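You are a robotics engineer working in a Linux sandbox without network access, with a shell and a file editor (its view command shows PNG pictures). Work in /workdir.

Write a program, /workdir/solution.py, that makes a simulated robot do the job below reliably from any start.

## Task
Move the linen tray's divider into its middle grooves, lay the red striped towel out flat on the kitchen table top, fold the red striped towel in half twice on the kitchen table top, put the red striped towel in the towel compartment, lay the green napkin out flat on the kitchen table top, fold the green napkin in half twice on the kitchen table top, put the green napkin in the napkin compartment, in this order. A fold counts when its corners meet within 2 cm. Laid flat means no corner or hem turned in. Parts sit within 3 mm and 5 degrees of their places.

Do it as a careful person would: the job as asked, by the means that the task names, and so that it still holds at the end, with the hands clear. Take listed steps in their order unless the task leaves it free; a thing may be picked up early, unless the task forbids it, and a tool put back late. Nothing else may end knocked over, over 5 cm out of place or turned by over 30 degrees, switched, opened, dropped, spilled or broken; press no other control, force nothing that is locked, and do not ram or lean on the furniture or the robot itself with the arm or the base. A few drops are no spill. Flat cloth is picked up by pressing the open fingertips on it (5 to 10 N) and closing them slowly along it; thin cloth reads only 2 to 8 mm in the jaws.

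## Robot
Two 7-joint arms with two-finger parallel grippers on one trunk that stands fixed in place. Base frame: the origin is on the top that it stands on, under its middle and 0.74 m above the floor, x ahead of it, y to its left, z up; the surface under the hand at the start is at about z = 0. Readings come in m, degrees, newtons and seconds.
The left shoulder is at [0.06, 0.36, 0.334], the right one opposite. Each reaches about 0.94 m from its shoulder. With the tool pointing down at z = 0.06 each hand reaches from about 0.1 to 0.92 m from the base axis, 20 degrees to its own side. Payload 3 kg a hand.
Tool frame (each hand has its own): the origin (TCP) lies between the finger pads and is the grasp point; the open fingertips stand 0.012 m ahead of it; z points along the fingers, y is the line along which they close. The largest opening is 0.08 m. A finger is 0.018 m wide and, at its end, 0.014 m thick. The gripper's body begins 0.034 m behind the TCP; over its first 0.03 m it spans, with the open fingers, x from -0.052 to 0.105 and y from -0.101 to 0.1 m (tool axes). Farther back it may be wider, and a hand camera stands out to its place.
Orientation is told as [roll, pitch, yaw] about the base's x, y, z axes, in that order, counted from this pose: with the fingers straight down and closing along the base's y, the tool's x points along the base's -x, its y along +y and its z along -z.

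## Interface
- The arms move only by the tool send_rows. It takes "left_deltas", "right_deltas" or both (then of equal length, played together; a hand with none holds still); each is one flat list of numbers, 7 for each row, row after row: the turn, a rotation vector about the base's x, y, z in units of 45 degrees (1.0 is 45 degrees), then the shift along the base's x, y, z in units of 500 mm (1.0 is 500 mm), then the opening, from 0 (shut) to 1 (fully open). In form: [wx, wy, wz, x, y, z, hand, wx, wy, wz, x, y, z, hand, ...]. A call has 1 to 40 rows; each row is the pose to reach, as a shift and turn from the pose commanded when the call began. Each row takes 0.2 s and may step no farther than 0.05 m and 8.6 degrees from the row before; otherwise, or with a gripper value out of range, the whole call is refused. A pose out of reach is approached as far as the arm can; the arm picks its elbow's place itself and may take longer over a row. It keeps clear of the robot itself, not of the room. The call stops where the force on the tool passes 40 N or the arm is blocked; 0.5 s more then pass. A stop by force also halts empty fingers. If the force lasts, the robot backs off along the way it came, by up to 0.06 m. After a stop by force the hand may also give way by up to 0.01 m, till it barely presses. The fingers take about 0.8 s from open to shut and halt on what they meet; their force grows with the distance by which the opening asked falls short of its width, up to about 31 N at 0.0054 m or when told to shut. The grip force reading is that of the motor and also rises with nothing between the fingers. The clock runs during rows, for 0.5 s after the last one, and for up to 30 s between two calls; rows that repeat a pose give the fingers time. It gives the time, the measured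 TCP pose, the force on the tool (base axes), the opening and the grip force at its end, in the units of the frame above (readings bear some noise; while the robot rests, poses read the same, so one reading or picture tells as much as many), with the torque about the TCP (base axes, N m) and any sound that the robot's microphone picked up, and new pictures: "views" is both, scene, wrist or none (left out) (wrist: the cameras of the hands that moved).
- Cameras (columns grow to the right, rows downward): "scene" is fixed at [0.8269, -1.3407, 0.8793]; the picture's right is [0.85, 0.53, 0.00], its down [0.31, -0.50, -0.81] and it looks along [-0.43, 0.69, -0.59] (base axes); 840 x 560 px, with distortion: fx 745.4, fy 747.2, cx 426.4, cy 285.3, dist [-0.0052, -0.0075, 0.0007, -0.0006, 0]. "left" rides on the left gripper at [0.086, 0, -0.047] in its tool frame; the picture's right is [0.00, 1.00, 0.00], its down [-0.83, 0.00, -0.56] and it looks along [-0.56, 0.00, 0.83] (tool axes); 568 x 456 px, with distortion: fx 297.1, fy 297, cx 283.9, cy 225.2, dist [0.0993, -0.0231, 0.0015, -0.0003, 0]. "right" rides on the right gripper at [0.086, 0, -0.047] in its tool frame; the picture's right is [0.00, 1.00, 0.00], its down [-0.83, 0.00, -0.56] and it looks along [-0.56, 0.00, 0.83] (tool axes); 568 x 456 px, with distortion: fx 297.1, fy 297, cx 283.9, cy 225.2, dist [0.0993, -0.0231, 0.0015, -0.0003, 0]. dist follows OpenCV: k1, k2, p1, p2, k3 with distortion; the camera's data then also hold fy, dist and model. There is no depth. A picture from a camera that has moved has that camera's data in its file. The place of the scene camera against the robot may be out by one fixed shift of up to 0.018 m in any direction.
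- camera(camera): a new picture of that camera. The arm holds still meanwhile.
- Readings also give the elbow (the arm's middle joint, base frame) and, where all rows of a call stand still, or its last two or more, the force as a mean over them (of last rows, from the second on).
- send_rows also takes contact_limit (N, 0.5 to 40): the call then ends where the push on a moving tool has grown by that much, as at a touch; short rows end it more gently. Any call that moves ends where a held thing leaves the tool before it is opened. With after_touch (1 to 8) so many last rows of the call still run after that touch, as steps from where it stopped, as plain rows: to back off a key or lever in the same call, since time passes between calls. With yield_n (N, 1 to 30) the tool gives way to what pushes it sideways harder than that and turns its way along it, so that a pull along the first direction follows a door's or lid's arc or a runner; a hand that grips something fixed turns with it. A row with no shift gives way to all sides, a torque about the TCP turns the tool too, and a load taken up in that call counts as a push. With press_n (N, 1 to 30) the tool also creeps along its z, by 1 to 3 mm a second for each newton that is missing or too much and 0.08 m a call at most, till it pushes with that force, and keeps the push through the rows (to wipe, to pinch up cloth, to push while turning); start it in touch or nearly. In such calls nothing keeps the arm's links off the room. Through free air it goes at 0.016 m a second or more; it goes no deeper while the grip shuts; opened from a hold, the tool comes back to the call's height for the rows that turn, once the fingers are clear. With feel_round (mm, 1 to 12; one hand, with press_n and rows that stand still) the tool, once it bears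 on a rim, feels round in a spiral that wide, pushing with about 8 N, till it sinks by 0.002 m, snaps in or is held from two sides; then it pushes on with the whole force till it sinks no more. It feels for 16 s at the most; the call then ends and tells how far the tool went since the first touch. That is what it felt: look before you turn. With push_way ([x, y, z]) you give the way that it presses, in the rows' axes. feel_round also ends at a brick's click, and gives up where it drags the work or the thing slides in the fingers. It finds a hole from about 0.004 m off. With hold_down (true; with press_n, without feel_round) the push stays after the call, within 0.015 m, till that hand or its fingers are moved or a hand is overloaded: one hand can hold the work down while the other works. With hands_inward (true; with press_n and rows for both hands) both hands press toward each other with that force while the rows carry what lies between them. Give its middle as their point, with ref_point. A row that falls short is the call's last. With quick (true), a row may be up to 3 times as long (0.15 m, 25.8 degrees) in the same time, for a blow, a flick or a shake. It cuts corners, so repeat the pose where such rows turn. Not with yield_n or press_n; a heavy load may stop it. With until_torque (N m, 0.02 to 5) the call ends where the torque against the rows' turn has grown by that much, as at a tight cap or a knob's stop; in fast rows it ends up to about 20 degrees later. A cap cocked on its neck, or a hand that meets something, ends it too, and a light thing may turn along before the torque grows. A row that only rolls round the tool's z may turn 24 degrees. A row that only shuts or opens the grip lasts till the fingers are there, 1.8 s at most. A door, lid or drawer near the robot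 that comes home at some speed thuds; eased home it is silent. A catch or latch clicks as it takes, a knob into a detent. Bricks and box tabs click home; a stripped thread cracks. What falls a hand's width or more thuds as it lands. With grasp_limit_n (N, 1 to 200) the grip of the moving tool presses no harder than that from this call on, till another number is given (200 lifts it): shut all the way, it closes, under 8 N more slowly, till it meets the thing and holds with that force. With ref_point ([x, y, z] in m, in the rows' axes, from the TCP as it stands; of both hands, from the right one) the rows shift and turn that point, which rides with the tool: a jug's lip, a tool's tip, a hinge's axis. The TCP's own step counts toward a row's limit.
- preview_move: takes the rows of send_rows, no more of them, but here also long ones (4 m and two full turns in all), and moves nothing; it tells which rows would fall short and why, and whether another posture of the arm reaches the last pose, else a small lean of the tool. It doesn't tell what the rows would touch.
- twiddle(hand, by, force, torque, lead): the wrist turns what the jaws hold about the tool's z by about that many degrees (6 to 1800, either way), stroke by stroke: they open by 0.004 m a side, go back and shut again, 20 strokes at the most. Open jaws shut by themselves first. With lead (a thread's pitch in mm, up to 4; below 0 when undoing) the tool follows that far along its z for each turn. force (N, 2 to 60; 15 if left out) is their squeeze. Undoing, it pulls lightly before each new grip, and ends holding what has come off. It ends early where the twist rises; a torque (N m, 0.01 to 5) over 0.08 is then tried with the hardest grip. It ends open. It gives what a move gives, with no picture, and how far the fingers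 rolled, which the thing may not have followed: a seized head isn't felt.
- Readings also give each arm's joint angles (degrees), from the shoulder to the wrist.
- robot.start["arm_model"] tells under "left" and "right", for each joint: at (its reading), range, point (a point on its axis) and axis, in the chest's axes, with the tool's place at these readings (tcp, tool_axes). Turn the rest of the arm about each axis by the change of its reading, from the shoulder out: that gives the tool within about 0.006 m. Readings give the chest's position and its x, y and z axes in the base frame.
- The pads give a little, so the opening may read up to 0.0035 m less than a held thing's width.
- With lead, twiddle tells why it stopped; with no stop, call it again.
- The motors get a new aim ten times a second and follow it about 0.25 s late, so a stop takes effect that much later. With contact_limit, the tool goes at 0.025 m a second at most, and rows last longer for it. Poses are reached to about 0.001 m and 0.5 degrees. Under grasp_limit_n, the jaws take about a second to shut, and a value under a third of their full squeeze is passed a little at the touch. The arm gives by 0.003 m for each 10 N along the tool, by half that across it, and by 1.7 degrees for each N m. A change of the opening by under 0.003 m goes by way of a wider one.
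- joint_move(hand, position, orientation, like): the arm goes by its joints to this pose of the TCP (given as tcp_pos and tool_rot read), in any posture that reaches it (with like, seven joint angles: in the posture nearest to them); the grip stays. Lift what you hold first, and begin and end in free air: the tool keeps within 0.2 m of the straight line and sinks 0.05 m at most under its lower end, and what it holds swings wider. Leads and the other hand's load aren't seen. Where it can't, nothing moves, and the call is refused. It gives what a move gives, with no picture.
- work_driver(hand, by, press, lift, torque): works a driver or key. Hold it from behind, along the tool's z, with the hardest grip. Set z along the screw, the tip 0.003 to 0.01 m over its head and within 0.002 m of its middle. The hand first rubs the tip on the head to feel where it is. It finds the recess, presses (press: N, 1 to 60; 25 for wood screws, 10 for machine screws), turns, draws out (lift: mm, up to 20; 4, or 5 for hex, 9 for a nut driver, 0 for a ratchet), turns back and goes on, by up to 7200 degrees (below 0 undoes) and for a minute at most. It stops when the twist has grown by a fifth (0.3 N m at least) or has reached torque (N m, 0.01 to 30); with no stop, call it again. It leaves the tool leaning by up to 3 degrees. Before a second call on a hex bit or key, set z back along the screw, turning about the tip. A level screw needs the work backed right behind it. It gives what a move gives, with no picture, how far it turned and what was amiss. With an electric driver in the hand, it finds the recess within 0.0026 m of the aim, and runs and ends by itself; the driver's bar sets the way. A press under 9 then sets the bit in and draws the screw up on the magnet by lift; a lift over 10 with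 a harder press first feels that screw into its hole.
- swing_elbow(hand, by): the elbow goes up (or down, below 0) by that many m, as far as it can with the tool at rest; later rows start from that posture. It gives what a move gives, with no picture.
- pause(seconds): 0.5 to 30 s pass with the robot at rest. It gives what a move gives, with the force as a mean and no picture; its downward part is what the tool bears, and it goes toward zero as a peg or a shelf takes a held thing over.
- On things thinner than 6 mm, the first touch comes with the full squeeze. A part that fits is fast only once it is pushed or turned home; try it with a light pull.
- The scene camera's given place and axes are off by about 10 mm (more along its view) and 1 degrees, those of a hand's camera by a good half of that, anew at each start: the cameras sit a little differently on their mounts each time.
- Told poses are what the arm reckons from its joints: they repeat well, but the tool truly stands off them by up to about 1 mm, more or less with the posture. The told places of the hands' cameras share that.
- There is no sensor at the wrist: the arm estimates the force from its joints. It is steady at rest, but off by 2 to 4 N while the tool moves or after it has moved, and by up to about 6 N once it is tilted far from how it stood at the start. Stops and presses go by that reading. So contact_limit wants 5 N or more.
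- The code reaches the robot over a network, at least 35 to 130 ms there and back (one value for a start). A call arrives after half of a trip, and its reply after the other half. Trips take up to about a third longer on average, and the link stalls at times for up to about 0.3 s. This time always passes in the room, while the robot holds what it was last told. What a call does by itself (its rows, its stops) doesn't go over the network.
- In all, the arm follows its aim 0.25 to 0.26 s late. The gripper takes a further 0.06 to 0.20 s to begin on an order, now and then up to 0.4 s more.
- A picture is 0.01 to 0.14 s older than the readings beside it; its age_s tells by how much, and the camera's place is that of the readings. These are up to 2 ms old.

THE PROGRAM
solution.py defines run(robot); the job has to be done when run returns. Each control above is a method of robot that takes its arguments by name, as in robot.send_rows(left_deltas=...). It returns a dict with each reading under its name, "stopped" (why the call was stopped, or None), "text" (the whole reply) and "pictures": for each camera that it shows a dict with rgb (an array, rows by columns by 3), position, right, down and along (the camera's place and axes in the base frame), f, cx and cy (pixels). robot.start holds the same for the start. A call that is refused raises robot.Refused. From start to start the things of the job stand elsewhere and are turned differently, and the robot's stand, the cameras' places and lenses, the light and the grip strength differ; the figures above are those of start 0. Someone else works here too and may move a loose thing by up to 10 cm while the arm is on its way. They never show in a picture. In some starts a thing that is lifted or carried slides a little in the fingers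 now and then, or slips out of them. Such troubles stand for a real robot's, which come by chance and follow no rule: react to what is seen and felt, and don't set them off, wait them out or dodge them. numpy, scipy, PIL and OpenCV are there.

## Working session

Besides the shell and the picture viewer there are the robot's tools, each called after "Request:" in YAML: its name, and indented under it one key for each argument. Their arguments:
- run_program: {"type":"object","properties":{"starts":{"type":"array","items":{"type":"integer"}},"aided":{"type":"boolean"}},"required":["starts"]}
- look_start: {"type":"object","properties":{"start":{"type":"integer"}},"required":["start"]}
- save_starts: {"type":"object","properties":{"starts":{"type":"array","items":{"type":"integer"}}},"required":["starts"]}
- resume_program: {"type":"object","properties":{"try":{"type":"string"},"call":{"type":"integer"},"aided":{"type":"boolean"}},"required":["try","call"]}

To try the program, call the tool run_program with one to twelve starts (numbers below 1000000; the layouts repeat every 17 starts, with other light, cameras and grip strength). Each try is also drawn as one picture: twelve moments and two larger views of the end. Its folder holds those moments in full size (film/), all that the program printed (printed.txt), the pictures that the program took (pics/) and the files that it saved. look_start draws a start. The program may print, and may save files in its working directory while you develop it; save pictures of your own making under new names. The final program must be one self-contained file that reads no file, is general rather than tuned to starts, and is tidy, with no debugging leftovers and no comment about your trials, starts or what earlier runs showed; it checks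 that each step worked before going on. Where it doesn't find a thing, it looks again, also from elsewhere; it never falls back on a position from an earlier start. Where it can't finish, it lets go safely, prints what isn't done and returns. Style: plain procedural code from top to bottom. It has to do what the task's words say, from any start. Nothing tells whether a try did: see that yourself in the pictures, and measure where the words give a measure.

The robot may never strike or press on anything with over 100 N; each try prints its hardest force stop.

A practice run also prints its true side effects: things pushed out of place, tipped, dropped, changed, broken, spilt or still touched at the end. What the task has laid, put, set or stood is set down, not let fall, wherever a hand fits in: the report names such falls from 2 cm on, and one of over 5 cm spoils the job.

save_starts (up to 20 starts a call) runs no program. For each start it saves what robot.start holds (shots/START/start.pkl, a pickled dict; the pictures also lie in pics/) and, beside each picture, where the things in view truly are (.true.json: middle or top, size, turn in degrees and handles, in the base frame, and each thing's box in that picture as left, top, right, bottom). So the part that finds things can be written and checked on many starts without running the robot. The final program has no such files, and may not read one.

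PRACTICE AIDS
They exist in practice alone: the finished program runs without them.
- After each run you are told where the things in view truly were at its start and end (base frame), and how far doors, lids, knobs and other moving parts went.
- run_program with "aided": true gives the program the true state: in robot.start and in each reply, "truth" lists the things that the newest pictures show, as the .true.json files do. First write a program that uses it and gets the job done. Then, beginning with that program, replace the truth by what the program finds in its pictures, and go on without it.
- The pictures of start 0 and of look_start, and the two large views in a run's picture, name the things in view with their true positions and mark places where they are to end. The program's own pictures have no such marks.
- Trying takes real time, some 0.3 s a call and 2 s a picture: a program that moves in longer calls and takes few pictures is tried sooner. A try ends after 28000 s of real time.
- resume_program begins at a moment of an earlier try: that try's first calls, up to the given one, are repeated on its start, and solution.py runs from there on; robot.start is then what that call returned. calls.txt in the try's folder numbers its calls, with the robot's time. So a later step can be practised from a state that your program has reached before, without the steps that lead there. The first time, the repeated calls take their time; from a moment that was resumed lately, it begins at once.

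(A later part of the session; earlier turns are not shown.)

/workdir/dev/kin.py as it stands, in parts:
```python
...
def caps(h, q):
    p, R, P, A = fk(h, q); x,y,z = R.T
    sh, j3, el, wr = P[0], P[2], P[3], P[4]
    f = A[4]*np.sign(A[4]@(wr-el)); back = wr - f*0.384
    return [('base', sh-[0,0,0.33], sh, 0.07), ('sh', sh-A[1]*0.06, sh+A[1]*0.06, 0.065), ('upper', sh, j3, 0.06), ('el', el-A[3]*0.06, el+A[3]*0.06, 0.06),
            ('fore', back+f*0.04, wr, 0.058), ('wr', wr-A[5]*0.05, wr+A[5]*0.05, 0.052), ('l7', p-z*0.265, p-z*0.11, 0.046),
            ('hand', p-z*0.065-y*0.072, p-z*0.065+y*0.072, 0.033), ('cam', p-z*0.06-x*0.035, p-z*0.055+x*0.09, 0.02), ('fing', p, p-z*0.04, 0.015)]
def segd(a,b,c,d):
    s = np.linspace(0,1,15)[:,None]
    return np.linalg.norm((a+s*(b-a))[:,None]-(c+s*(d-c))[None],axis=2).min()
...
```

View /workdir/tmp/m.jpg

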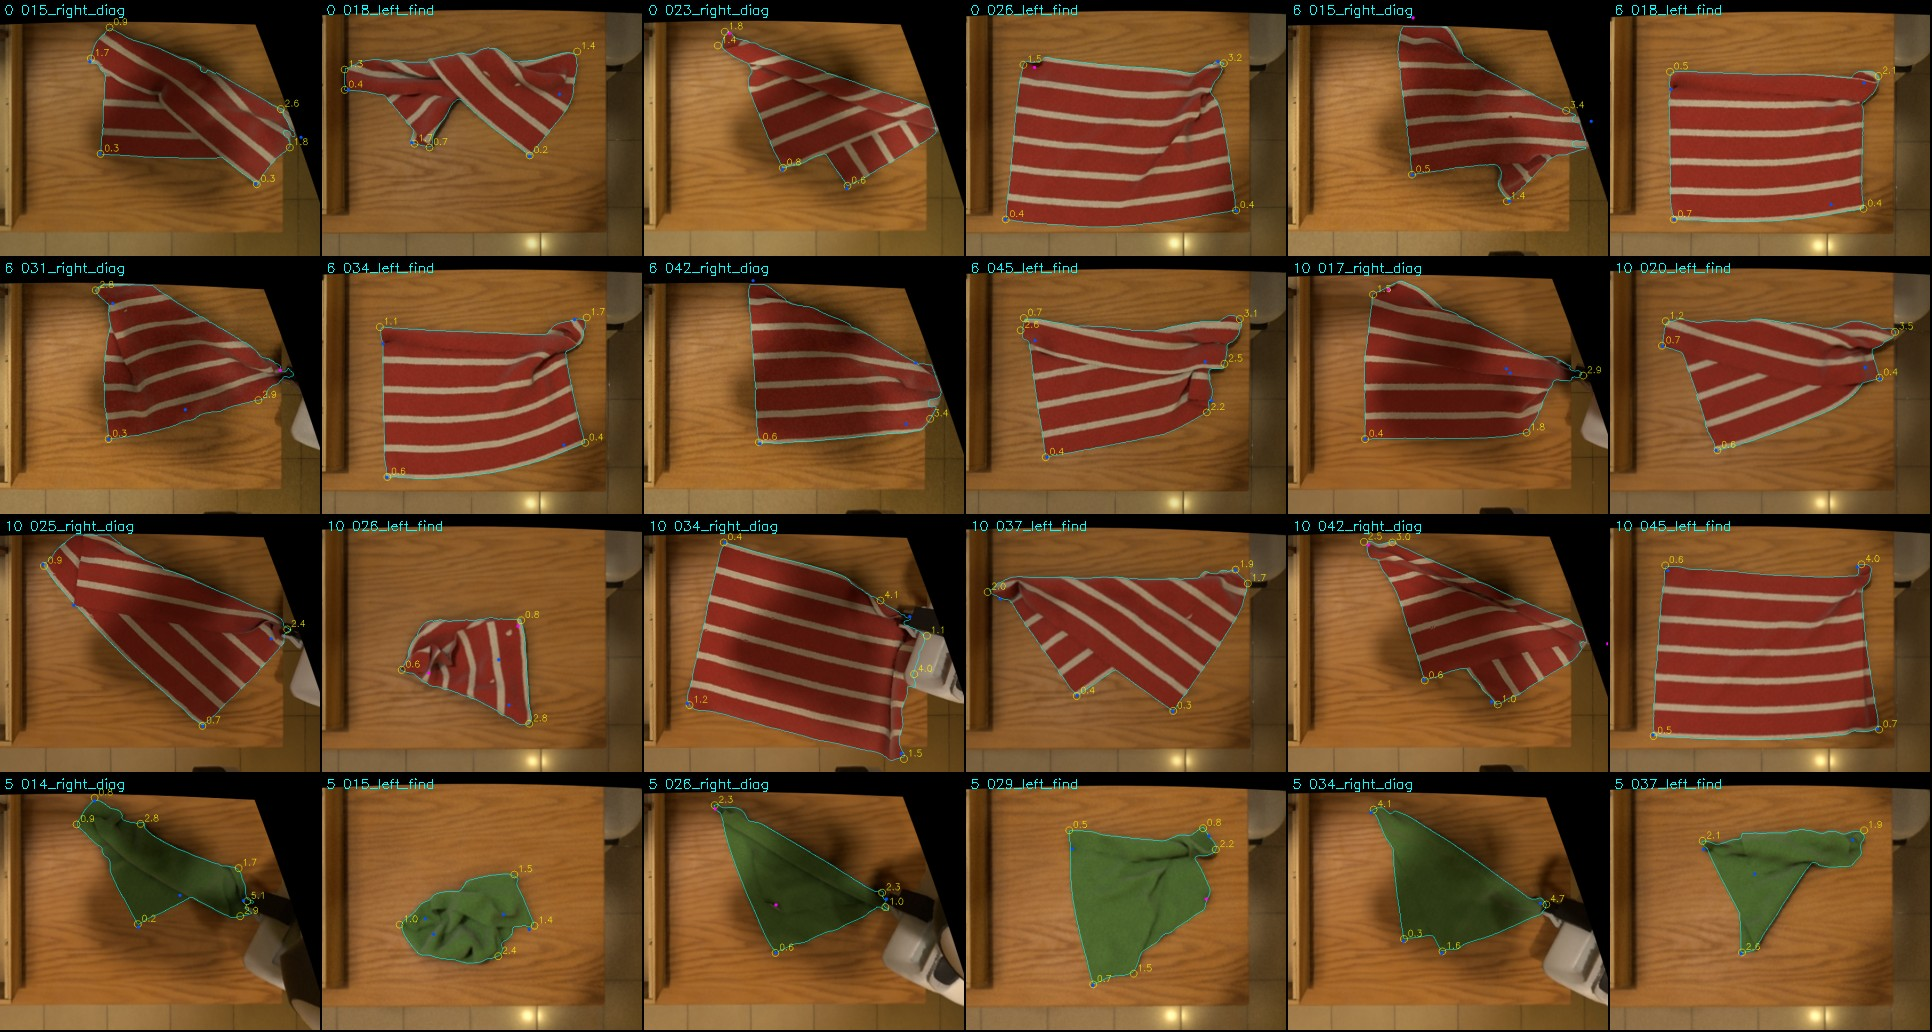

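```bash
cd /workdir/dev; cat c1.py; python c1.py 14; python c1.py 16
```

```text
import o,sys,glob,numpy as np
from o import *
run=int(sys.argv[1])
for k in range(17):
    fs=sorted(glob.glob(f'/workdir/runs/{run:03d}_start{k}/s*.pkl'))
    for i,f in enumerate(fs):
        if f.endswith('left_hung.pkl'):
            j=max(m for m in range(i) if fs[m].endswith('find.pkl'))
            d=load(fs[j])
            for cloth in('towel','napkin'):
                c,op=truth(cloth)
                if op is None or c[:,1].min()<0.03 or op<0.8: continue
                sh=see_cloth(d['pic'],cloth,box_round(bench(),0.33)); q=rectangle_of(sh)['quad']
                idx=[np.argmin(np.linalg.norm(c[:,:2]-p,axis=1)) for p in q]; c=c[idx]
                h=load(f); ch=truth(cloth)[0][idx]
                print(k,cloth[0],op,'vis-true',np.round((q-c[:,:2])*1000).astype(int).tolist(),'z',np.round(c[:,2]*1000).astype(int).tolist(),'sides',[round(gap(c[a],c[(a+1)%4])*1000) for a in range(4)],
                  'mid err near/far',np.round([(q[0,1]+q[3,1]-c[0,1]-c[3,1])*500,(q[1,1]+q[2,1]-c[1,1]-c[2,1])*500],1),
                  'hang len near',[round(gap(tcp('right'),ch[a])*1000) for a in (0,3)],'far',[round(gap(tcp('left'),ch[a])*1000) for a in (1,2)])
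1 n 0.99 vis-true [[-7, 2], [5, -14], [1, -3], [3, -1]] z [12, 16, 1, 1] sides [314, 306, 325, 323] mid err near/far [ 0.3 -8.5] hang len near [158, 157] far [150, 160]
2 t 1.0 vis-true [[-1, -1], [1, -1], [1, 8], [-5, 1]] z [8, 1, 1, 5] sides [316, 421, 308, 428] mid err near/far [-0.1  3.1] hang len near [214, 206] far [212, 204]
6 t 1.0 vis-true [[3, 3], [2, -6], [2, 1], [-2, 5]] z [3, 11, 1, 11] sides [314, 427, 313, 430] mid err near/far [ 3.7 -2.4] hang len near [213, 203] far [206, 215]
7 n 0.99 vis-true [[-10, -6], [-5, -3], [-2, -2], [-10, 9]] z [18, 1, 1, 12] sides [320, 321, 318, 304] mid err near/far [ 1.3 -2.4] hang len near [156, 147] far [157, 162]
7 t 0.96 vis-true [[-3, -2], [-1, -2], [20, 48], [-5, 10]] z [9, 1, 1, 7] sides [314, 370, 293, 424] mid err near/far [ 3.7 22.9] hang len near [213, 204] far [213, 199]
8 t 1.0 vis-true [[0, 1], [-6, 0], [-3, 3], [-1, -3]] z [5, 1, 1, 2] sides [314, 429, 315, 431] mid err near/far [-0.9  1.3] hang len near [212, 208] far [211, 214]
9 n 0.85 vis-true [[-13, 1], [3, 2], [18, 56], [-16, 18]] z [1, 1, 2, 10] sides [289, 219, 282, 291] mid err near/far [ 9.5 29.2] hang len near [157, 133] far [142, 175]
10 t 0.99 vis-true [[0, 2], [-1, -4], [-1, 2], [-1, 0]] z [8, 1, 1, 1] sides [314, 425, 316, 434] mid err near/far [ 0.8 -0.9] hang len near [213, 209] far [210, 214]
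10 t 0.94 vis-true [[2, -1], [2, -9], [11, 6], [-7, 5]] z [5, 1, 1, 21] sides [314, 421, 302, 376] mid err near/far [ 2.2 -1.6] hang len near [176, 209] far [206, 210]
11 n 0.97 vis-true [[-6, 1], [-2, -2], [0, 1], [-20, 6]] z [4, 2, 1, 2] sides [323, 316, 292, 314] mid err near/far [ 3.4 -0.5] hang len near [160, 153] far [157, 159]
0 t 1.0 vis-true [[-22, -20], [3, 0], [1, 1], [6, 3]] z [23, 1, 1, 7] sides [295, 434, 315, 399] mid err near/far [-8.6  0.7] hang len near [197, 211] far [213, 213]
2 t 1.0 vis-true [[4, -2], [7, 0], [0, 1], [-14, 7]] z [5, 1, 1, 25] sides [316, 433, 303, 422] mid err near/far [2.4 0.3] hang len near [215, 206] far [214, 214]
4 t 1.0 vis-true [[-2, 0], [1, 3], [-3, 2], [-5, -3]] z [8, 6, 1, 1] sides [315, 431, 314, 430] mid err near/far [-1.3  2.4] hang len near [214, 214] far [213, 213]
7 n 0.99 vis-true [[0, -4], [0, -2], [-2, -3], [4, -1]] z [1, 1, 1, 1] sides [323, 325, 324, 315] mid err near/far [-2.4 -2.2] hang len near [159, 158] far [158, 154]
8 t 1.0 vis-true [[4, -2], [4, -1], [4, 1], [5, -1]] z [7, 1, 1, 8] sides [316, 432, 316, 426] mid err near/far [-1.8 -0. ] hang len near [214, 213] far [214, 215]
8 n 1.0 vis-true [[1, 1], [1, 0], [-2, -3], [2, -2]] z [4, 7, 1, 1] sides [323, 323, 327, 322] mid err near/far [-0.3 -1.3] hang len near [161, 161] far [160, 162]
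11 n 0.98 vis-true [[-9, 0], [10, -8], [-3, 1], [-4, 17]] z [1, 13, 1, 6] sides [310, 311, 312, 306] mid err near/far [ 8.6 -3.6] hang len near [160, 148] far [154, 160]
```

```bash
cd /workdir/dev; grep -E "^\[[0-9]+s (41[2-9]|42[0-9]|43[0-9])\." ../runs/016_start7/log.txt | grep -v RECT | cut -c1-460 | sed 's/the force on the tool passed its limit//; s/(the readings are from after the//' | head -12; echo; grep -E "^\[[0-9]+s (37[7-9]|38[0-9]|39[0-9])\." ../runs/016_start11/log.txt | grep -v RECT | cut -c1-460 | sed 's/the force on the tool passed its limit//; s/(the readings are from after the//'| head -8; echo; grep -E "^\[[0-9]+s (12[5-9]|13[0-9]|37[89]|38[0-9])\." ../runs/016_start7/log.txt | grep -v RECT | cut -c1-420 | head -8; grep -E "^\[[0-9]+s (55[0-2])\." ../runs/016_start8/log.txt | grep PINCH
```

```text
[986s 412.9 c155] STATE 1 1 0 0.5
[993s 416.9 c157] still there 1.0 0.0
[994s 416.9 c158] still there 1.0 0.0
[1012s 422.5 c161]    !! stopped in row 5 (left hand):  at 40 N   [] R [0.442, 0.198, 0.016] [0, -8, 94] F[-1, 0, 2] w0.03 g0 q[38, 49, 17, 99, -15, 27, -31] L [0.433, 0.318, 0.017] [0, -7, -86] F[0, 1, 1] w0.03 g0 q[-10, 21, 18, 156, 28, 2, -107]
[1025s 424.6 c162]    !! stopped in row 6 (left hand):  at 40 N   [] R [0.443, 0.199, 0.016] [0, -8, 94] F[0, 0, 3] w0.013 g0 q[38, 49, 17, 99, -15, 27, -31] L [0.433, 0.318, 0.017] [0, -7, -86] F[0, 1, 3] w0.0134 g0 q[-10, 21, 18, 156, 27, 2, -107]
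[1041s 426.8 c163]    !! stopped in row 5 (left hand):  at 40 N   [] R [0.444, 0.2, 0.016] [0, -8, 94] F[0, 0, 3] w0.0057 g3 q[38, 49, 17, 99, -16, 27, -31] L [0.434, 0.318, 0.015] [0, -7, -86] F[0, 0, 0] w0.0086 g0 q[-9, 21, 17, 156, 27, 2, -107]
[1047s 427.7 c164] PINCH ok R [0.444, 0.2, 0.017] [0, -8, 94] F[0, 0, 3] w0.0021 g41 q[38, 49, 17, 99, -16, 27, -31]
[1047s 427.7 c164] PINCH ok L [0.434, 0.318, 0.015] [0, -7, -86] F[0, 1, 1] w0.0017 g41 q[-9, 21, 17, 156, 27, 2, -107]
[1048s 427.7 c165] TWO 0.0021 0.0017 [[0.335, 0.148, 0.001], [0.548, 0.172, 0.001], [0.595, 0.195, 0.001], [0.297, 0.169, 0.003]]
[1075s 432.1 c168]    !! out of reach ['right hand out of reach, approached as far as the arm can: row 1 (row 1: the arm would meet the other arm; short by 0.007 m and 1.0 degrees)'] R [0.44, 0.196, 0.022] [0, -7, 94] F[0, 0, 0] w0.0622 g0 q[28, 51, 27, 99, -31, 31, -22]
[1080s 432.9 c169] elbow [28.5, 51.3, 27.8, 99.3, -31.1, 31.1, -22.2] R [0.44, 0.196, 0.022] [0, -7, 94] F[0, 0, 1] w0.0622 g0 q[28, 51, 27, 99, -31, 31, -22]
[1084s 433.6 c170]    !! out of reach ['right hand out of reach, approached as far as the arm can: row 1 (row 1: the arm would meet the other arm; short by 0.006 m and 1.0 degrees)'] R [0.44, 0.196, 0.022] [0, -7, 94] F[0, 0, 1] w0.0622 g0 q[28, 51, 27, 99, -31, 31, -22]

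[1271s 377.7 c213] STATE 1 1 0 0.49
[1281s 382.8 c215] still there 1.0 0.0
[1282s 382.8 c216] still there 1.0 0.0
[1303s 387.9 c219]    !! stopped in row 4 (left hand):  at 43 N   [] R [0.43, 0.202, 0.016] [0, -8, 88] F[-1, 0, 2] w0.0391 g0 q[51, 46, 5, 101, 1, 25, -35] L [0.433, 0.325, 0.016] [0, -7, -91] F[0, -1, 0] w0.0405 g0 q[-14, 21, 18, 156, 20, 3, -108]
[1316s 389.1 c220]    !! stopped in row 4 (left hand):  at 40 N   [] R [0.431, 0.204, 0.016] [0, -8, 88] F[-1, 1, 3] w0.0292 g0 q[51, 47, 5, 100, 1, 25, -35] L [0.434, 0.325, 0.016] [0, -7, -91] F[1, 0, 2] w0.0303 g0 q[-12, 21, 17, 156, 19, 3, -107]
[1327s 390.6 c221]    !! stopped in row 1 (left hand):  at 40 N   [] R [0.431, 0.205, 0.016] [0, -8, 88] F[0, 0, 4] w0.0282 g0 q[51, 47, 5, 100, 1, 25, -35] L [0.435, 0.325, 0.016] [0, -7, -91] F[0, 0, 1] w0.0296 g0 q[-12, 21, 17, 156, 19, 3, -106]
[1341s 392.4 c222] PINCH ok R [0.432, 0.204, 0.015] [0, -8, 88] F[1, 1, 4] w0.002 g40 q[51, 47, 5, 100, 1, 25, -35]
[1341s 392.4 c222] PINCH MISS L [0.436, 0.325, 0.015] [0, -7, -91] F[0, 0, 0] w0.0 g31 q[-11, 21, 16, 156, 19, 3, -106]

[525s 125.3 c65] UNFLIP [-75.9, 44.2, 110.3, 139.1, -45.0, 67.7, -27.6] R [0.45, -0.151, 0.28] [0, 0, 90] F[1, 0, 1] w0.08 g0 q[48, -15, -19, 142, -6, 51, -56]
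[526s 125.3 c66] STATE 0 0 0 0.99
[534s 131.1 c67]    !! stopped in row 24 (left hand): the arm was blocked (arm near the other arm); the commanded pose is now the mea [] R [0.284, 0.298, 0.165] [0, 0, 0] F[0, -1, 0] w0.05 g0 q[74, 35, -3, 92, 2, 51, 69] L [0.568, 0.297, 0.258] [0, -1, -176] F[0, 1, 0] w0.0521 g0 q[0, 0, 6, 130, 0, 51, -169]
[534s 131.1 c67] TROUBLE stopped in row 24 (left hand): the arm was blocked (arm near the other arm); the commanded pose is now the measured one L [0.568, 0.297, 0.258] [0, -1, -176] F[0, 1, 0] w0.0521 g0 q[0, 0, 6, 130, 0, 51, -169] R [0.284, 0.298, 0.165] [0, 0, 0] F[0, -1, 0] w0.05 g0 q[74, 35, -3, 92, 2, 51, 69]
[543s 136.8 c69] STATE 0 1 1 0.99
[874s 378.8 c137] STATE 0 1 1 0.99
[883s 385.1 c139] still there 1.0 0.0
[884s 385.1 c140] still there 1.0 0.0
[2199s 551.5 c286] PINCH ok R [0.434, 0.193, 0.015] [0, -7, 90] F[1, 1, 8] w0.0038 g34 q[54, 46, 1, 102, 8, 25, -41]
[2199s 551.5 c286] PINCH ok L [0.433, 0.315, 0.015] [0, -8, -89] F[1, -2, 8] w0.0024 g34 q[125, -34, -138, 150, -68, 15, -38]
```

```bash
cd /workdir/dev; cat kin.py; cat k3.py; grep -h "near the other arm" ../runs/01[2-6]*/log.txt | sed 's/.*(\(left\|right\) hand).*mea \[\]/\1/' | sed 's/F\[[^]]*\] w[0-9.]* g[0-9]*//g' | cut -c1-220 | sort | uniq -c | sort -rn | head -20
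```

```text
import numpy as np, pickle
from scipy.spatial.transform import Rotation as Rot
from scipy.optimize import least_squares
M = pickle.load(open('/workdir/shots/0/start.pkl','rb'))['arm_model']
R0 = np.diag([-1.0, 1.0, -1.0])
def rot(roll=0, pitch=0, yaw=0): return Rot.from_euler('xyz', [roll, pitch, yaw], degrees=True).as_matrix() @ R0
def lean(R, d, a):
    ax = np.array([np.sin(np.radians(d)), -np.cos(np.radians(d)), 0])
    return Rot.from_rotvec(ax * np.radians(a)).as_matrix() @ R
def rodr(a, t):
    K = np.array([[0,-a[2],a[1]],[a[2],0,-a[0]],[-a[1],a[0],0]])
    return np.eye(3)+np.sin(t)*K+(1-np.cos(t))*K@K
def fk(h, q):
    m = M[h]; R = np.eye(3); t = np.array([0,0,0.334]); P=[]; A=[]
    for i in range(7):
        a = np.array(m['axis'][i]); a=a/np.linalg.norm(a); p = np.array(m['point'][i])
        P.append(R@p+t); A.append(R@a)
        Ri = rodr(a, np.radians(q[i]-m['at'][i]))
        t = t + R@(p - Ri@p); R = R@Ri
    return R@np.array(m['tcp'])+t, R@np.array(m['tool_axes']).T, np.array(P), np.array(A)
def ik(h, p, R, q0=None, w3=0.02):
    lo, hi = np.array(M[h]['range']).T
    if q0 is None:
        az = np.degrees(np.arctan2(p[1]-(0.36 if h=='left' else -0.36), p[0]-0.06)); s = -1 if h=='left' else 1
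        yaw = Rot.from_matrix(R@R0).as_euler('xyz',degrees=True)[2]
        q7 = (s*(az-yaw)+225)%360-225
        q0 = np.array([s*az, 10, 0, 120, 0, 50, q7])
    q0 = np.clip(q0, lo+1, hi-1)
    def f(q):
        pp, RR, _, _ = fk(h, q)
        return np.r_[(pp-p)*1000, np.degrees(Rot.from_matrix(RR@R.T).as_rotvec())*3, w3*(q-q0)]
    r = least_squares(f, q0, bounds=(lo, hi))
    return r.x, np.linalg.norm(r.fun[:6])
def caps(h, q):
    p, R, P, A = fk(h, q); x,y,z = R.T
    sh, j3, el, wr = P[0], P[2], P[3], P[4]
    f = A[4]*np.sign(A[4]@(wr-el)); back = wr - f*0.384
    return [('base', sh-[0,0,0.33], sh, 0.07), ('sh', sh-A[1]*0.06, sh+A[1]*0.06, 0.065), ('upper', sh, j3, 0.06), ('el', el-A[3]*0.06, el+A[3]*0.06, 0.06),
            ('fore', back+f*0.04, wr, 0.058), ('wr', wr-A[5]*0.05, wr+A[5]*0.05, 0.052), ('l7', p-z*0.265, p-z*0.11, 0.046),
            ('hand', p-z*0.065-y*0.072, p-z*0.065+y*0.072, 0.033), ('cam', p-z*0.06-x*0.035, p-z*0.055+x*0.09, 0.02), ('fing', p, p-z*0.04, 0.015)]
def segd(a,b,c,d):
    s = np.linspace(0,1,15)[:,None]
    return np.linalg.norm((a+s*(b-a))[:,None]-(c+s*(d-c))[None],axis=2).min()
def gap(ql, qr):
    return min((round(segd(a[1],a[2],b[1],b[2])-a[3]-b[3],3), a[0], b[0]) for a in caps('left',ql) for b in caps('right',qr))
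def back(h,q): return min(min(c[1][0],c[2][0])-c[3] for c in caps(h,q))
def test(L, Rr):
    out=''
    if L: ql,el = ik('left', np.array(L[0]), L[1]); out+=f'L err {el:.0f} q {np.round(ql)} back {back("left",ql):.2f} '
    if Rr: qr,er = ik('right', np.array(Rr[0]), Rr[1]); out+=f'R err {er:.0f} q {np.round(qr)} back {back("right",qr):.2f} '
    if L and Rr: out+=str(gap(ql,qr))
    print(out)
if __name__=='__main__':
    print(back('right',[-41.1, -51.0, -21.3, 168.1, -21.0, 55.4, 31.4]), back('right',[-40.7, -54.5, -18.9, 170.0, -19.9, 57.5, 33.2]), back('right',M['right']['at']))
    print(gap([94.2, -84.8, -58.2, 135.6, -64.4, 121.6, 22.1],[10.2, 16.1, 54.1, 98.3, -40.4, 14.4, 30.0]))
    print(fk('right',[10.2, 16.1, 54.1, 98.3, -40.4, 14.4, 30.0])[0])
    for r in [0.24,0.26,0.28,0.3,0.34,0.38]:
        for z in [0.014,0.1,0.2,0.3,0.4,0.55]:
            print(r,z,end=' '); test(([0.06+r*0.9,0.36+r*0.436,z],rot(0,0,-90)),None)
# offline check of fold / put_away waypoints: reach, headroom, arm gap
import o,kin,numpy as np,sys
from o import *
G=o.__dict__
def show(ws):
    out=[];qs={}
    for h,w in ws.items():
        yaw=w[1] if w[1] is not None else S['aim'][h][0]
        q,e=kin.ik(h,w[0],tool_axes(yaw,w[2])); qs[h]=q
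        out.append(f"{h[0]}{np.round(w[0]*1000).astype(int).tolist()} {'' if reaches(h,w[0],w[2]) else 'REACH '}{'' if e<2 else 'ERR '}ln{np.round(np.degrees(w[2])).astype(int).tolist()} hr{headroom(w[0],yaw,w[2])*1000:.0f} q4 {q[3]:.0f} q7 {q[6]:.0f}")
        S['now'][h+'_tcp_pos']=w[0]; S['aim'][h]=(yaw,w[2],0)
    a=kin.gap(qs['left'],qs['right']); print('  ',*out,f"gap {a[0]*1000:.0f}{a[1][0]}{a[2][0]}")
nop=lambda *a,**k:None
G.update(approach=lambda c,s,sp:show(sp),press_shut=nop,get_both_layers=nop,check_hold=nop,rest=nop,picture=nop,leave_crease=nop,st=nop,find_tray=nop,station=nop,play=nop,part_hands=nop,jaws=lambda h:0.004,
  together=lambda *ps,**k:[show(p) for p in ps])
S.update({'now':{},'aim':{},'last seen':{},'half':{'towel':1,'napkin':-1}})
for cloth in SIZE:
    L,W=SIZE[cloth]; y=middle_line(cloth); print(cloth,'f1')
    fold(cloth,dev_rect(0.603-W,0.603,y-L/2,y+L/2),0); print('f2')
    fold(cloth,dev_rect(0.593-W,0.593,0.155,0.155+L/2),1); print('put')
    put_away(cloth,dev_rect(0.585-W/2,0.585,0.153,0.153+L/2))
      1 left R [0.314, 0.28, 0.165] [0, 0, 0]  q[-79, -42, 140, 91, 31, 57, 50] L [0.587, 0.284, 0.258] [0, -1, -176]  q[-3, 2, 11, 126, 0, 52, -167]
      1 left R [0.312, 0.288, 0.17] [0, 0, 9]  q[-81, -42, 142, 90, 29, 57, 42] L [0.583, 0.336, 0.264] [-1, -2, -163]  q[-4, 2, 7, 126, 0, 54, -160]
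      1 left R [0.312, 0.288, 0.17] [0, 0, 9]  q[-79, -43, 140, 89, 31, 58, 42] L [0.584, 0.336, 0.263] [0, -2, -163]  q[-2, 2, 5, 126, 0, 54, -160]
      1 left R [0.312, 0.287, 0.17] [0, 0, 9]  q[-80, -42, 142, 90, 29, 57, 42] L [0.583, 0.335, 0.263] [0, -2, -162]  q[-3, 1, 6, 126, 0, 54, -159]
      1 left R [0.312, 0.287, 0.17] [0, 0, 9]  q[-80, -42, 141, 90, 29, 58, 42] L [0.584, 0.335, 0.263] [-1, -2, -162]  q[-4, 2, 7, 125, 0, 54, -159]
      1 left R [0.312, 0.287, 0.17] [0, 0, 9]  q[-80, -42, 141, 90, 29, 57, 42] L [0.583, 0.336, 0.263] [0, -2, -162]  q[-4, 2, 7, 126, 0, 54, -160]
      1 left R [0.312, 0.287, 0.17] [0, 0, 9]  q[-79, -43, 140, 90, 31, 57, 42] L [0.583, 0.336, 0.263] [0, -3, -162]  q[-4, 2, 7, 126, 0, 55, -160]
      1 left R [0.312, 0.287, 0.17] [0, 0, 9]  q[-79, -43, 140, 90, 30, 57, 42] L [0.583, 0.336, 0.263] [0, -3, -162]  q[-4, 2, 7, 125, 0, 55, -159]
      1 left R [0.312, 0.286, 0.17] [0, 0, 9]  q[-81, -41, 142, 91, 28, 56, 43] L [0.584, 0.336, 0.263] [0, -2, -162]  q[-3, 2, 6, 126, 0, 54, -159]
      1 left R [0.312, 0.286, 0.17] [0, 0, 9]  q[-80, -42, 142, 90, 29, 57, 42] L [0.584, 0.336, 0.264] [0, -3, -162]  q[-5, 2, 7, 125, 0, 55, -159]
      1 left R [0.312, 0.286, 0.17] [0, 0, 9]  q[-80, -42, 141, 90, 30, 57, 42] L [0.583, 0.336, 0.264] [-1, -2, -162]  q[-5, 2, 7, 126, 0, 54, -159]
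      1 left R [0.312, 0.286, 0.17] [0, 0, 9]  q[-80, -42, 141, 90, 29, 57, 42] L [0.584, 0.335, 0.263] [-1, -3, -162]  q[-4, 2, 7, 125, 0, 55, -159]
      1 left R [0.312, 0.286, 0.17] [0, 0, 9]  q[-79, -43, 140, 90, 31, 58, 41] L [0.584, 0.336, 0.264] [-1, -2, -162]  q[-4, 2, 7, 126, 0, 54, -159]
      1 left R [0.312, 0.286, 0.17] [0, 0, 10]  q[-81, -42, 142, 90, 29, 57, 42] L [0.583, 0.336, 0.263] [-1, -3, -162]  q[-5, 2, 7, 126, 0, 55, -159]
      1 left R [0.312, 0.286, 0.171] [0, 0, 9]  q[-80, -42, 141, 90, 29, 57, 42] L [0.584, 0.336, 0.263] [-1, -2, -162]  q[-5, 2, 7, 125, 0, 55, -159]
      1 left R [0.312, 0.286, 0.171] [0, 0, 9]  q[-80, -42, 141, 90, 29, 57, 42] L [0.583, 0.335, 0.264] [0, -2, -162]  q[-4, 2, 6, 126, 0, 54, -160]
      1 left R [0.312, 0.286, 0.171] [0, 0, 9]  q[-79, -43, 140, 90, 30, 58, 42] L [0.583, 0.335, 0.263] [0, -2, -162]  q[-5, 2, 7, 126, 0, 54, -159]
      1 left R [0.312, 0.286, 0.171] [0, 0, 9]  q[-79, -43, 140, 90, 30, 58, 41] L [0.584, 0.336, 0.262] [0, -2, -162]  q[-4, 2, 7, 126, 0, 54, -160]
      1 left R [0.312, 0.284, 0.164] [0, 0, 0]  q[-81, -42, 142, 91, 29, 56, 51] L [0.587, 0.285, 0.257] [0, -1, -176]  q[-3, 3, 11, 126, 0, 51, -168]
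      1 left R [0.312, 0.283, 0.164] [0, 0, 0]  q[-80, -42, 141, 92, 30, 56, 50] L [0.587, 0.285, 0.258] [0, -1, -176]  q[-3, 3, 11, 126, 0, 52, -167]
```

```bash
cd /workdir/dev; python - <<'E'
import kin,re,glob,numpy as np
rows=[]
for f in sorted(glob.glob('/workdir/runs/01[2-6]*/log.txt')):
    for l in open(f):
        L=re.search(r'L \[[^q]*q(\[[^]]*\])',l); R=re.search(r'R \[[^q]*q(\[[^]]*\])',l)
        if L and R:
            ql,qr=eval(L.group(1)),eval(R.group(1))
            kind='BLOCK' if 'near the other' in l else 'MEET' if 'meet the other' in l else 'ok'
            g=sorted((round(kin.segd(a[1],a[2],b[1],b[2])-a[3]-b[3],3), a[0], b[0]) for a in kin.caps('left',ql) for b in kin.caps('right',qr))[:2]
            rows.append((g[0][0],kind,f.split('/')[3],g,ql,qr))
seen=set()
for r in sorted(rows):
    key=(r[1],r[2],r[3][0][1:])
    if key in seen or (r[1]=='ok' and r[0]>0.045): continue
    seen.add(key); print(r[1],r[2],str(r[3]).replace('np.float64',''),r[4],r[5])
E
```

```text
ok 012_start11 [((-0.008), 'fore', 'hand'), ((0.037), 'fore', 'l7')] [-129, -18, 137, 160, 67, 25, -175] [31, 14, 31, 110, 0, 61, 39]
ok 012_start11 [((0.012), 'wr', 'hand'), ((0.049), 'fore', 'hand')] [-40, 14, 41, 170, 12, 4, -130] [22, 17, 44, 120, -11, 49, 30]
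ok 016_start1 [((0.012), 'hand', 'cam'), ((0.032), 'hand', 'l7')] [99, -27, -126, 162, -58, 36, 31] [40, 51, 29, 99, -37, 39, 0]
ok 014_start3 [((0.016), 'sh', 'l7'), ((0.017), 'base', 'l7')] [-158, 18, 127, 117, 10, 87, -119] [55, 61, 34, 70, -55, 42, -121]
ok 016_start5 [((0.017), 'fore', 'wr'), ((0.021), 'fore', 'hand')] [62, 66, -87, 141, 76, 70, -136] [1, 21, 53, 105, -17, 63, -17]
ok 016_start8 [((0.017), 'cam', 'cam'), ((0.038), 'l7', 'cam')] [124, -38, -113, 117, -35, 50, -61] [41, 49, 0, 65, 7, 59, -53]
ok 012_start3 [((0.018), 'hand', 'cam'), ((0.035), 'hand', 'hand')] [-53, 22, 53, 149, -41, 23, -130] [31, 34, 21, 106, -17, 43, 2]
MEET 012_start11 [((0.019), 'wr', 'hand'), ((0.023), 'fore', 'hand')] [-118, -3, 121, 166, 40, 21, -155] [32, 12, 31, 111, -4, 58, 42]
BLOCK 014_start3 [((0.021), 'wr', 'l7'), ((0.065), 'fore', 'l7')] [-150, -4, 146, 131, 3, 45, -115] [36, 49, 22, 74, -19, 59, -9]
ok 016_start9 [((0.023), 'hand', 'cam'), ((0.027), 'wr', 'l7')] [0, 13, -10, 167, -4, 19, -7] [67, 44, 0, 104, 0, 31, -21]
ok 016_start9 [((0.023), 'wr', 'l7'), ((0.025), 'hand', 'cam')] [-2, 13, -8, 166, -5, 19, -5] [68, 44, 0, 104, 0, 31, -22]
ok 014_start9 [((0.026), 'hand', 'cam'), ((0.029), 'wr', 'l7')] [-4, 13, -7, 166, -7, 20, -4] [47, 47, 21, 103, -27, 34, -4]
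ok 015_start3 [((0.026), 'cam', 'cam'), ((0.026), 'wr', 'l7')] [-6, 21, 17, 155, 28, 2, -109] [30, 48, 24, 104, -28, 26, -19]
ok 015_start3 [((0.026), 'wr', 'l7'), ((0.028), 'cam', 'cam')] [-6, 21, 17, 155, 29, 2, -109] [30, 48, 24, 104, -28, 26, -19]
ok 016_start7 [((0.026), 'cam', 'cam'), ((0.032), 'wr', 'l7')] [-10, 21, 18, 156, 27, 2, -107] [38, 49, 17, 99, -15, 27, -31]
ok 016_start8 [((0.026), 'wr', 'l7'), ((0.041), 'hand', 'cam')] [21, 15, -27, 166, 13, 20, -20] [68, 43, -1, 106, 1, 30, -23]
ok 016_start11 [((0.027), 'cam', 'cam'), ((0.029), 'wr', 'l7')] [-12, 21, 17, 156, 19, 3, -107] [51, 47, 5, 100, 1, 25, -35]
MEET 014_start3 [((0.028), 'wr', 'l7'), ((0.072), 'fore', 'l7')] [-151, -4, 146, 131, 2, 45, -115] [36, 49, 22, 74, -19, 59, -9]
ok 014_start7 [((0.028), 'cam', 'cam'), ((0.034), 'l7', 'wr')] [54, 18, 6, 157, -33, 0, 4] [20, 12, 44, 169, 60, 4, -85]
ok 016_start3 [((0.028), 'wr', 'l7'), ((0.055), 'wr', 'wr')] [-31, -30, 20, 141, 11, 68, -107] [62, 29, -7, 71, 3, 79, -34]
ok 014_start3 [((0.029), 'wr', 'l7'), ((0.072), 'fore', 'l7')] [-163, -3, 158, 131, 1, 45, -114] [37, 49, 21, 75, -18, 58, -10]
ok 015_start5 [((0.03), 'cam', 'cam'), ((0.052), 'cam', 'hand')] [22, -10, 25, 141, 14, 42, -52] [-4, -30, 39, 153, 33, 51, -80]
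ok 014_start1 [((0.031), 'wr', 'l7'), ((0.032), 'cam', 'cam')] [0, 16, 10, 157, 19, 5, -100] [28, 47, 27, 104, -31, 32, -15]
ok 016_start11 [((0.032), 'wr', 'l7'), ((0.036), 'cam', 'cam')] [-14, 21, 18, 156, 20, 3, -108] [51, 46, 5, 101, 1, 25, -35]
ok 012_start5 [((0.033), 'fore', 'hand'), ((0.036), 'wr', 'hand')] [-19, 11, 21, 166, 35, 10, -152] [17, 17, 47, 110, -6, 61, 44]
ok 012_start5 [((0.033), 'l7', 'hand'), ((0.034), 'hand', 'hand')] [21, 11, -3, 159, 3, 9, -136] [8, 35, 43, 112, -34, 45, 11]
ok 016_start0 [((0.033), 'wr', 'l7'), ((0.067), 'fore', 'l7')] [23, 19, -13, 152, 61, 14, -139] [40, 44, 14, 106, -12, 24, -29]
ok 013_start5 [((0.035), 'wr', 'l7'), ((0.038), 'hand', 'cam')] [5, 17, -13, 157, 2, 24, -11] [39, 50, 25, 98, -32, 38, -7]
ok 014_start5 [((0.035), 'wr', 'l7'), ((0.049), 'hand', 'cam')] [8, 13, -18, 166, 2, 19, -12] [-78, -51, 145, 104, 44, 39, -49]
ok 016_start2 [((0.035), 'wr', 'l7'), ((0.063), 'fore', 'l7')] [45, 23, -34, 151, 72, 21, -147] [38, 44, 16, 106, -15, 24, -26]
BLOCK 014_start0 [((0.036), 'fore', 'l7'), ((0.059), 'sh', 'wr')] [-3, 3, 11, 126, 0, 51, -167] [-81, -41, 142, 91, 29, 56, 51]
BLOCK 016_start3 [((0.036), 'fore', 'l7'), ((0.065), 'sh', 'wr')] [-1, 0, 6, 130, 0, 50, -173] [67, 39, 4, 85, -3, 55, 73]
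ok 014_start10 [((0.036), 'wr', 'l7'), ((0.056), 'wr', 'wr')] [16, 16, -9, 157, 34, 7, -114] [50, 46, 4, 100, -4, 32, -33]
ok 014_start11 [((0.037), 'cam', 'cam'), ((0.056), 'l7', 'cam')] [2, -21, 8, 161, 13, 52, -89] [18, 25, 40, 112, -4, 50, -30]
ok 016_start11 [((0.037), 'hand', 'cam'), ((0.049), 'wr', 'l7')] [-14, 12, -1, 166, -15, 19, 0] [67, 43, 0, 105, 0, 30, -22]
ok 014_start9 [((0.039), 'cam', 'cam'), ((0.059), 'l7', 'cam')] [2, -22, 8, 161, 12, 51, -88] [27, 22, 30, 112, 1, 50, -34]
ok 015_start2 [((0.039), 'wr', 'l7'), ((0.071), 'fore', 'l7')] [17, 21, -9, 150, 60, 12, -141] [28, 50, 26, 102, -32, 28, -16]
ok 016_start11 [((0.039), 'base', 'cam'), ((0.053), 'base', 'wr')] [13, 30, -8, 126, 9, 32, -181] [74, 51, -1, 86, -9, 40, 80]
BLOCK 014_start5 [((0.04), 'sh', 'wr'), ((0.056), 'base', 'wr')] [1, 1, 0, 127, 0, 52, -168] [-80, -46, 141, 85, 31, 59, 47]
BLOCK 016_start7 [((0.04), 'fore', 'l7'), ((0.066), 'sh', 'wr')] [-1, 0, 8, 130, 0, 50, -172] [63, 37, 9, 89, -7, 53, 77]
ok 012_start11 [((0.04), 'hand', 'hand'), ((0.053), 'wr', 'hand')] [-1, 15, 11, 153, -13, 12, -179] [10, 34, 41, 112, -32, 44, 10]
ok 014_start3 [((0.04), 'hand', 'cam'), ((0.05), 'wr', 'l7')] [-11, 13, -3, 166, -12, 20, -2] [43, 47, 24, 104, -31, 35, -2]
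ok 016_start7 [((0.04), 'wr', 'l7'), ((0.076), 'wr', 'wr')] [-45, -34, 31, 141, 18, 70, -115] [31, 32, 35, 73, -18, 80, -23]
ok 015_start4 [((0.041), 'wr', 'l7'), ((0.077), 'fore', 'l7')] [2, 21, 4, 152, 47, 8, -130] [26, 49, 28, 104, -48, 26, -4]
ok 013_start6 [((0.042), 'wr', 'wr'), ((0.058), 'fore', 'wr')] [9, 31, -1, 131, 2, 17, -174] [51, 56, 23, 86, -29, 43, 86]
ok 016_start8 [((0.042), 'base', 'cam'), ((0.051), 'base', 'wr')] [19, 32, -13, 125, 16, 32, -186] [78, 53, -6, 86, -4, 38, 77]
BLOCK 016_start11 [((0.043), 'sh', 'wr'), ((0.048), 'base', 'cam')] [5, 4, -2, 129, 0, 47, -175] [72, 42, 0, 84, 0, 53, 70]
ok 012_start9 [((0.043), 'fore', 'hand'), ((0.09), 'wr', 'hand')] [5, 13, -6, 161, 44, 16, -163] [32, 15, 28, 100, 1, 70, 50]
ok 013_start8 [((0.043), 'wr', 'l7'), ((0.061), 'wr', 'wr')] [19, 29, -13, 132, 25, 19, -107] [25, 59, 26, 78, -28, 47, -30]
ok 014_start2 [((0.043), 'wr', 'l7'), ((0.075), 'cam', 'cam')] [5, 20, -1, 155, 20, 4, -108] [28, 51, 28, 98, -35, 38, -11]
ok 014_start7 [((0.043), 'hand', 'cam'), ((0.044), 'wr', 'l7')] [2, 13, -13, 166, -2, 19, -9] [35, 50, 32, 103, -41, 38, 2]
BLOCK 014_start0 [((0.044), 'sh', 'wr'), ((0.049), 'fore', 'l7')] [-3, 3, 11, 126, 0, 52, -167] [-79, -42, 141, 91, 30, 56, 51]
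ok 012_start3 [((0.045), 'wr', 'hand'), ((0.051), 'hand', 'cam')] [16, 12, -3, 158, 4, 9, -146] [12, 35, 40, 110, -31, 45, 10]
ok 014_start11 [((0.045), 'hand', 'cam'), ((0.057), 'wr', 'l7')] [-17, 13, 1, 166, -17, 19, 0] [38, 49, 30, 104, -38, 37, 1]
BLOCK 014_start1 [((0.046), 'fore', 'l7'), ((0.072), 'sh', 'wr')] [-23, 2, 28, 127, -1, 51, -168] [48, 42, 27, 86, -21, 57, 78]
BLOCK 014_start5 [((0.048), 'fore', 'l7'), ((0.056), 'sh', 'wr')] [-2, 2, 4, 126, 0, 54, -159] [-79, -43, 139, 89, 31, 58, 42]
BLOCK 016_start9 [((0.048), 'fore', 'l7'), ((0.057), 'sh', 'wr')] [0, 1, 3, 129, 0, 49, -174] [72, 41, -2, 83, 1, 55, 69]
BLOCK 016_start7 [((0.049), 'sh', 'wr'), ((0.052), 'fore', 'l7')] [0, 0, 6, 130, 0, 51, -169] [74, 35, -3, 92, 2, 51, 69]
BLOCK 016_start9 [((0.049), 'sh', 'wr'), ((0.055), 'base', 'cam')] [2, 2, 0, 129, 0, 48, -175] [70, 42, 2, 82, -2, 55, 71]
BLOCK 016_start7 [((0.05), 'base', 'cam'), ((0.052), 'fore', 'l7')] [0, 2, 7, 131, 0, 47, -177] [59, 41, 16, 86, -14, 53, 84]
BLOCK 014_start2 [((0.052), 'sh', 'wr'), ((0.061), 'base', 'cam')] [-15, 12, 7, 129, -2, 38, -186] [52, 57, 30, 69, -29, 60, 84]
```

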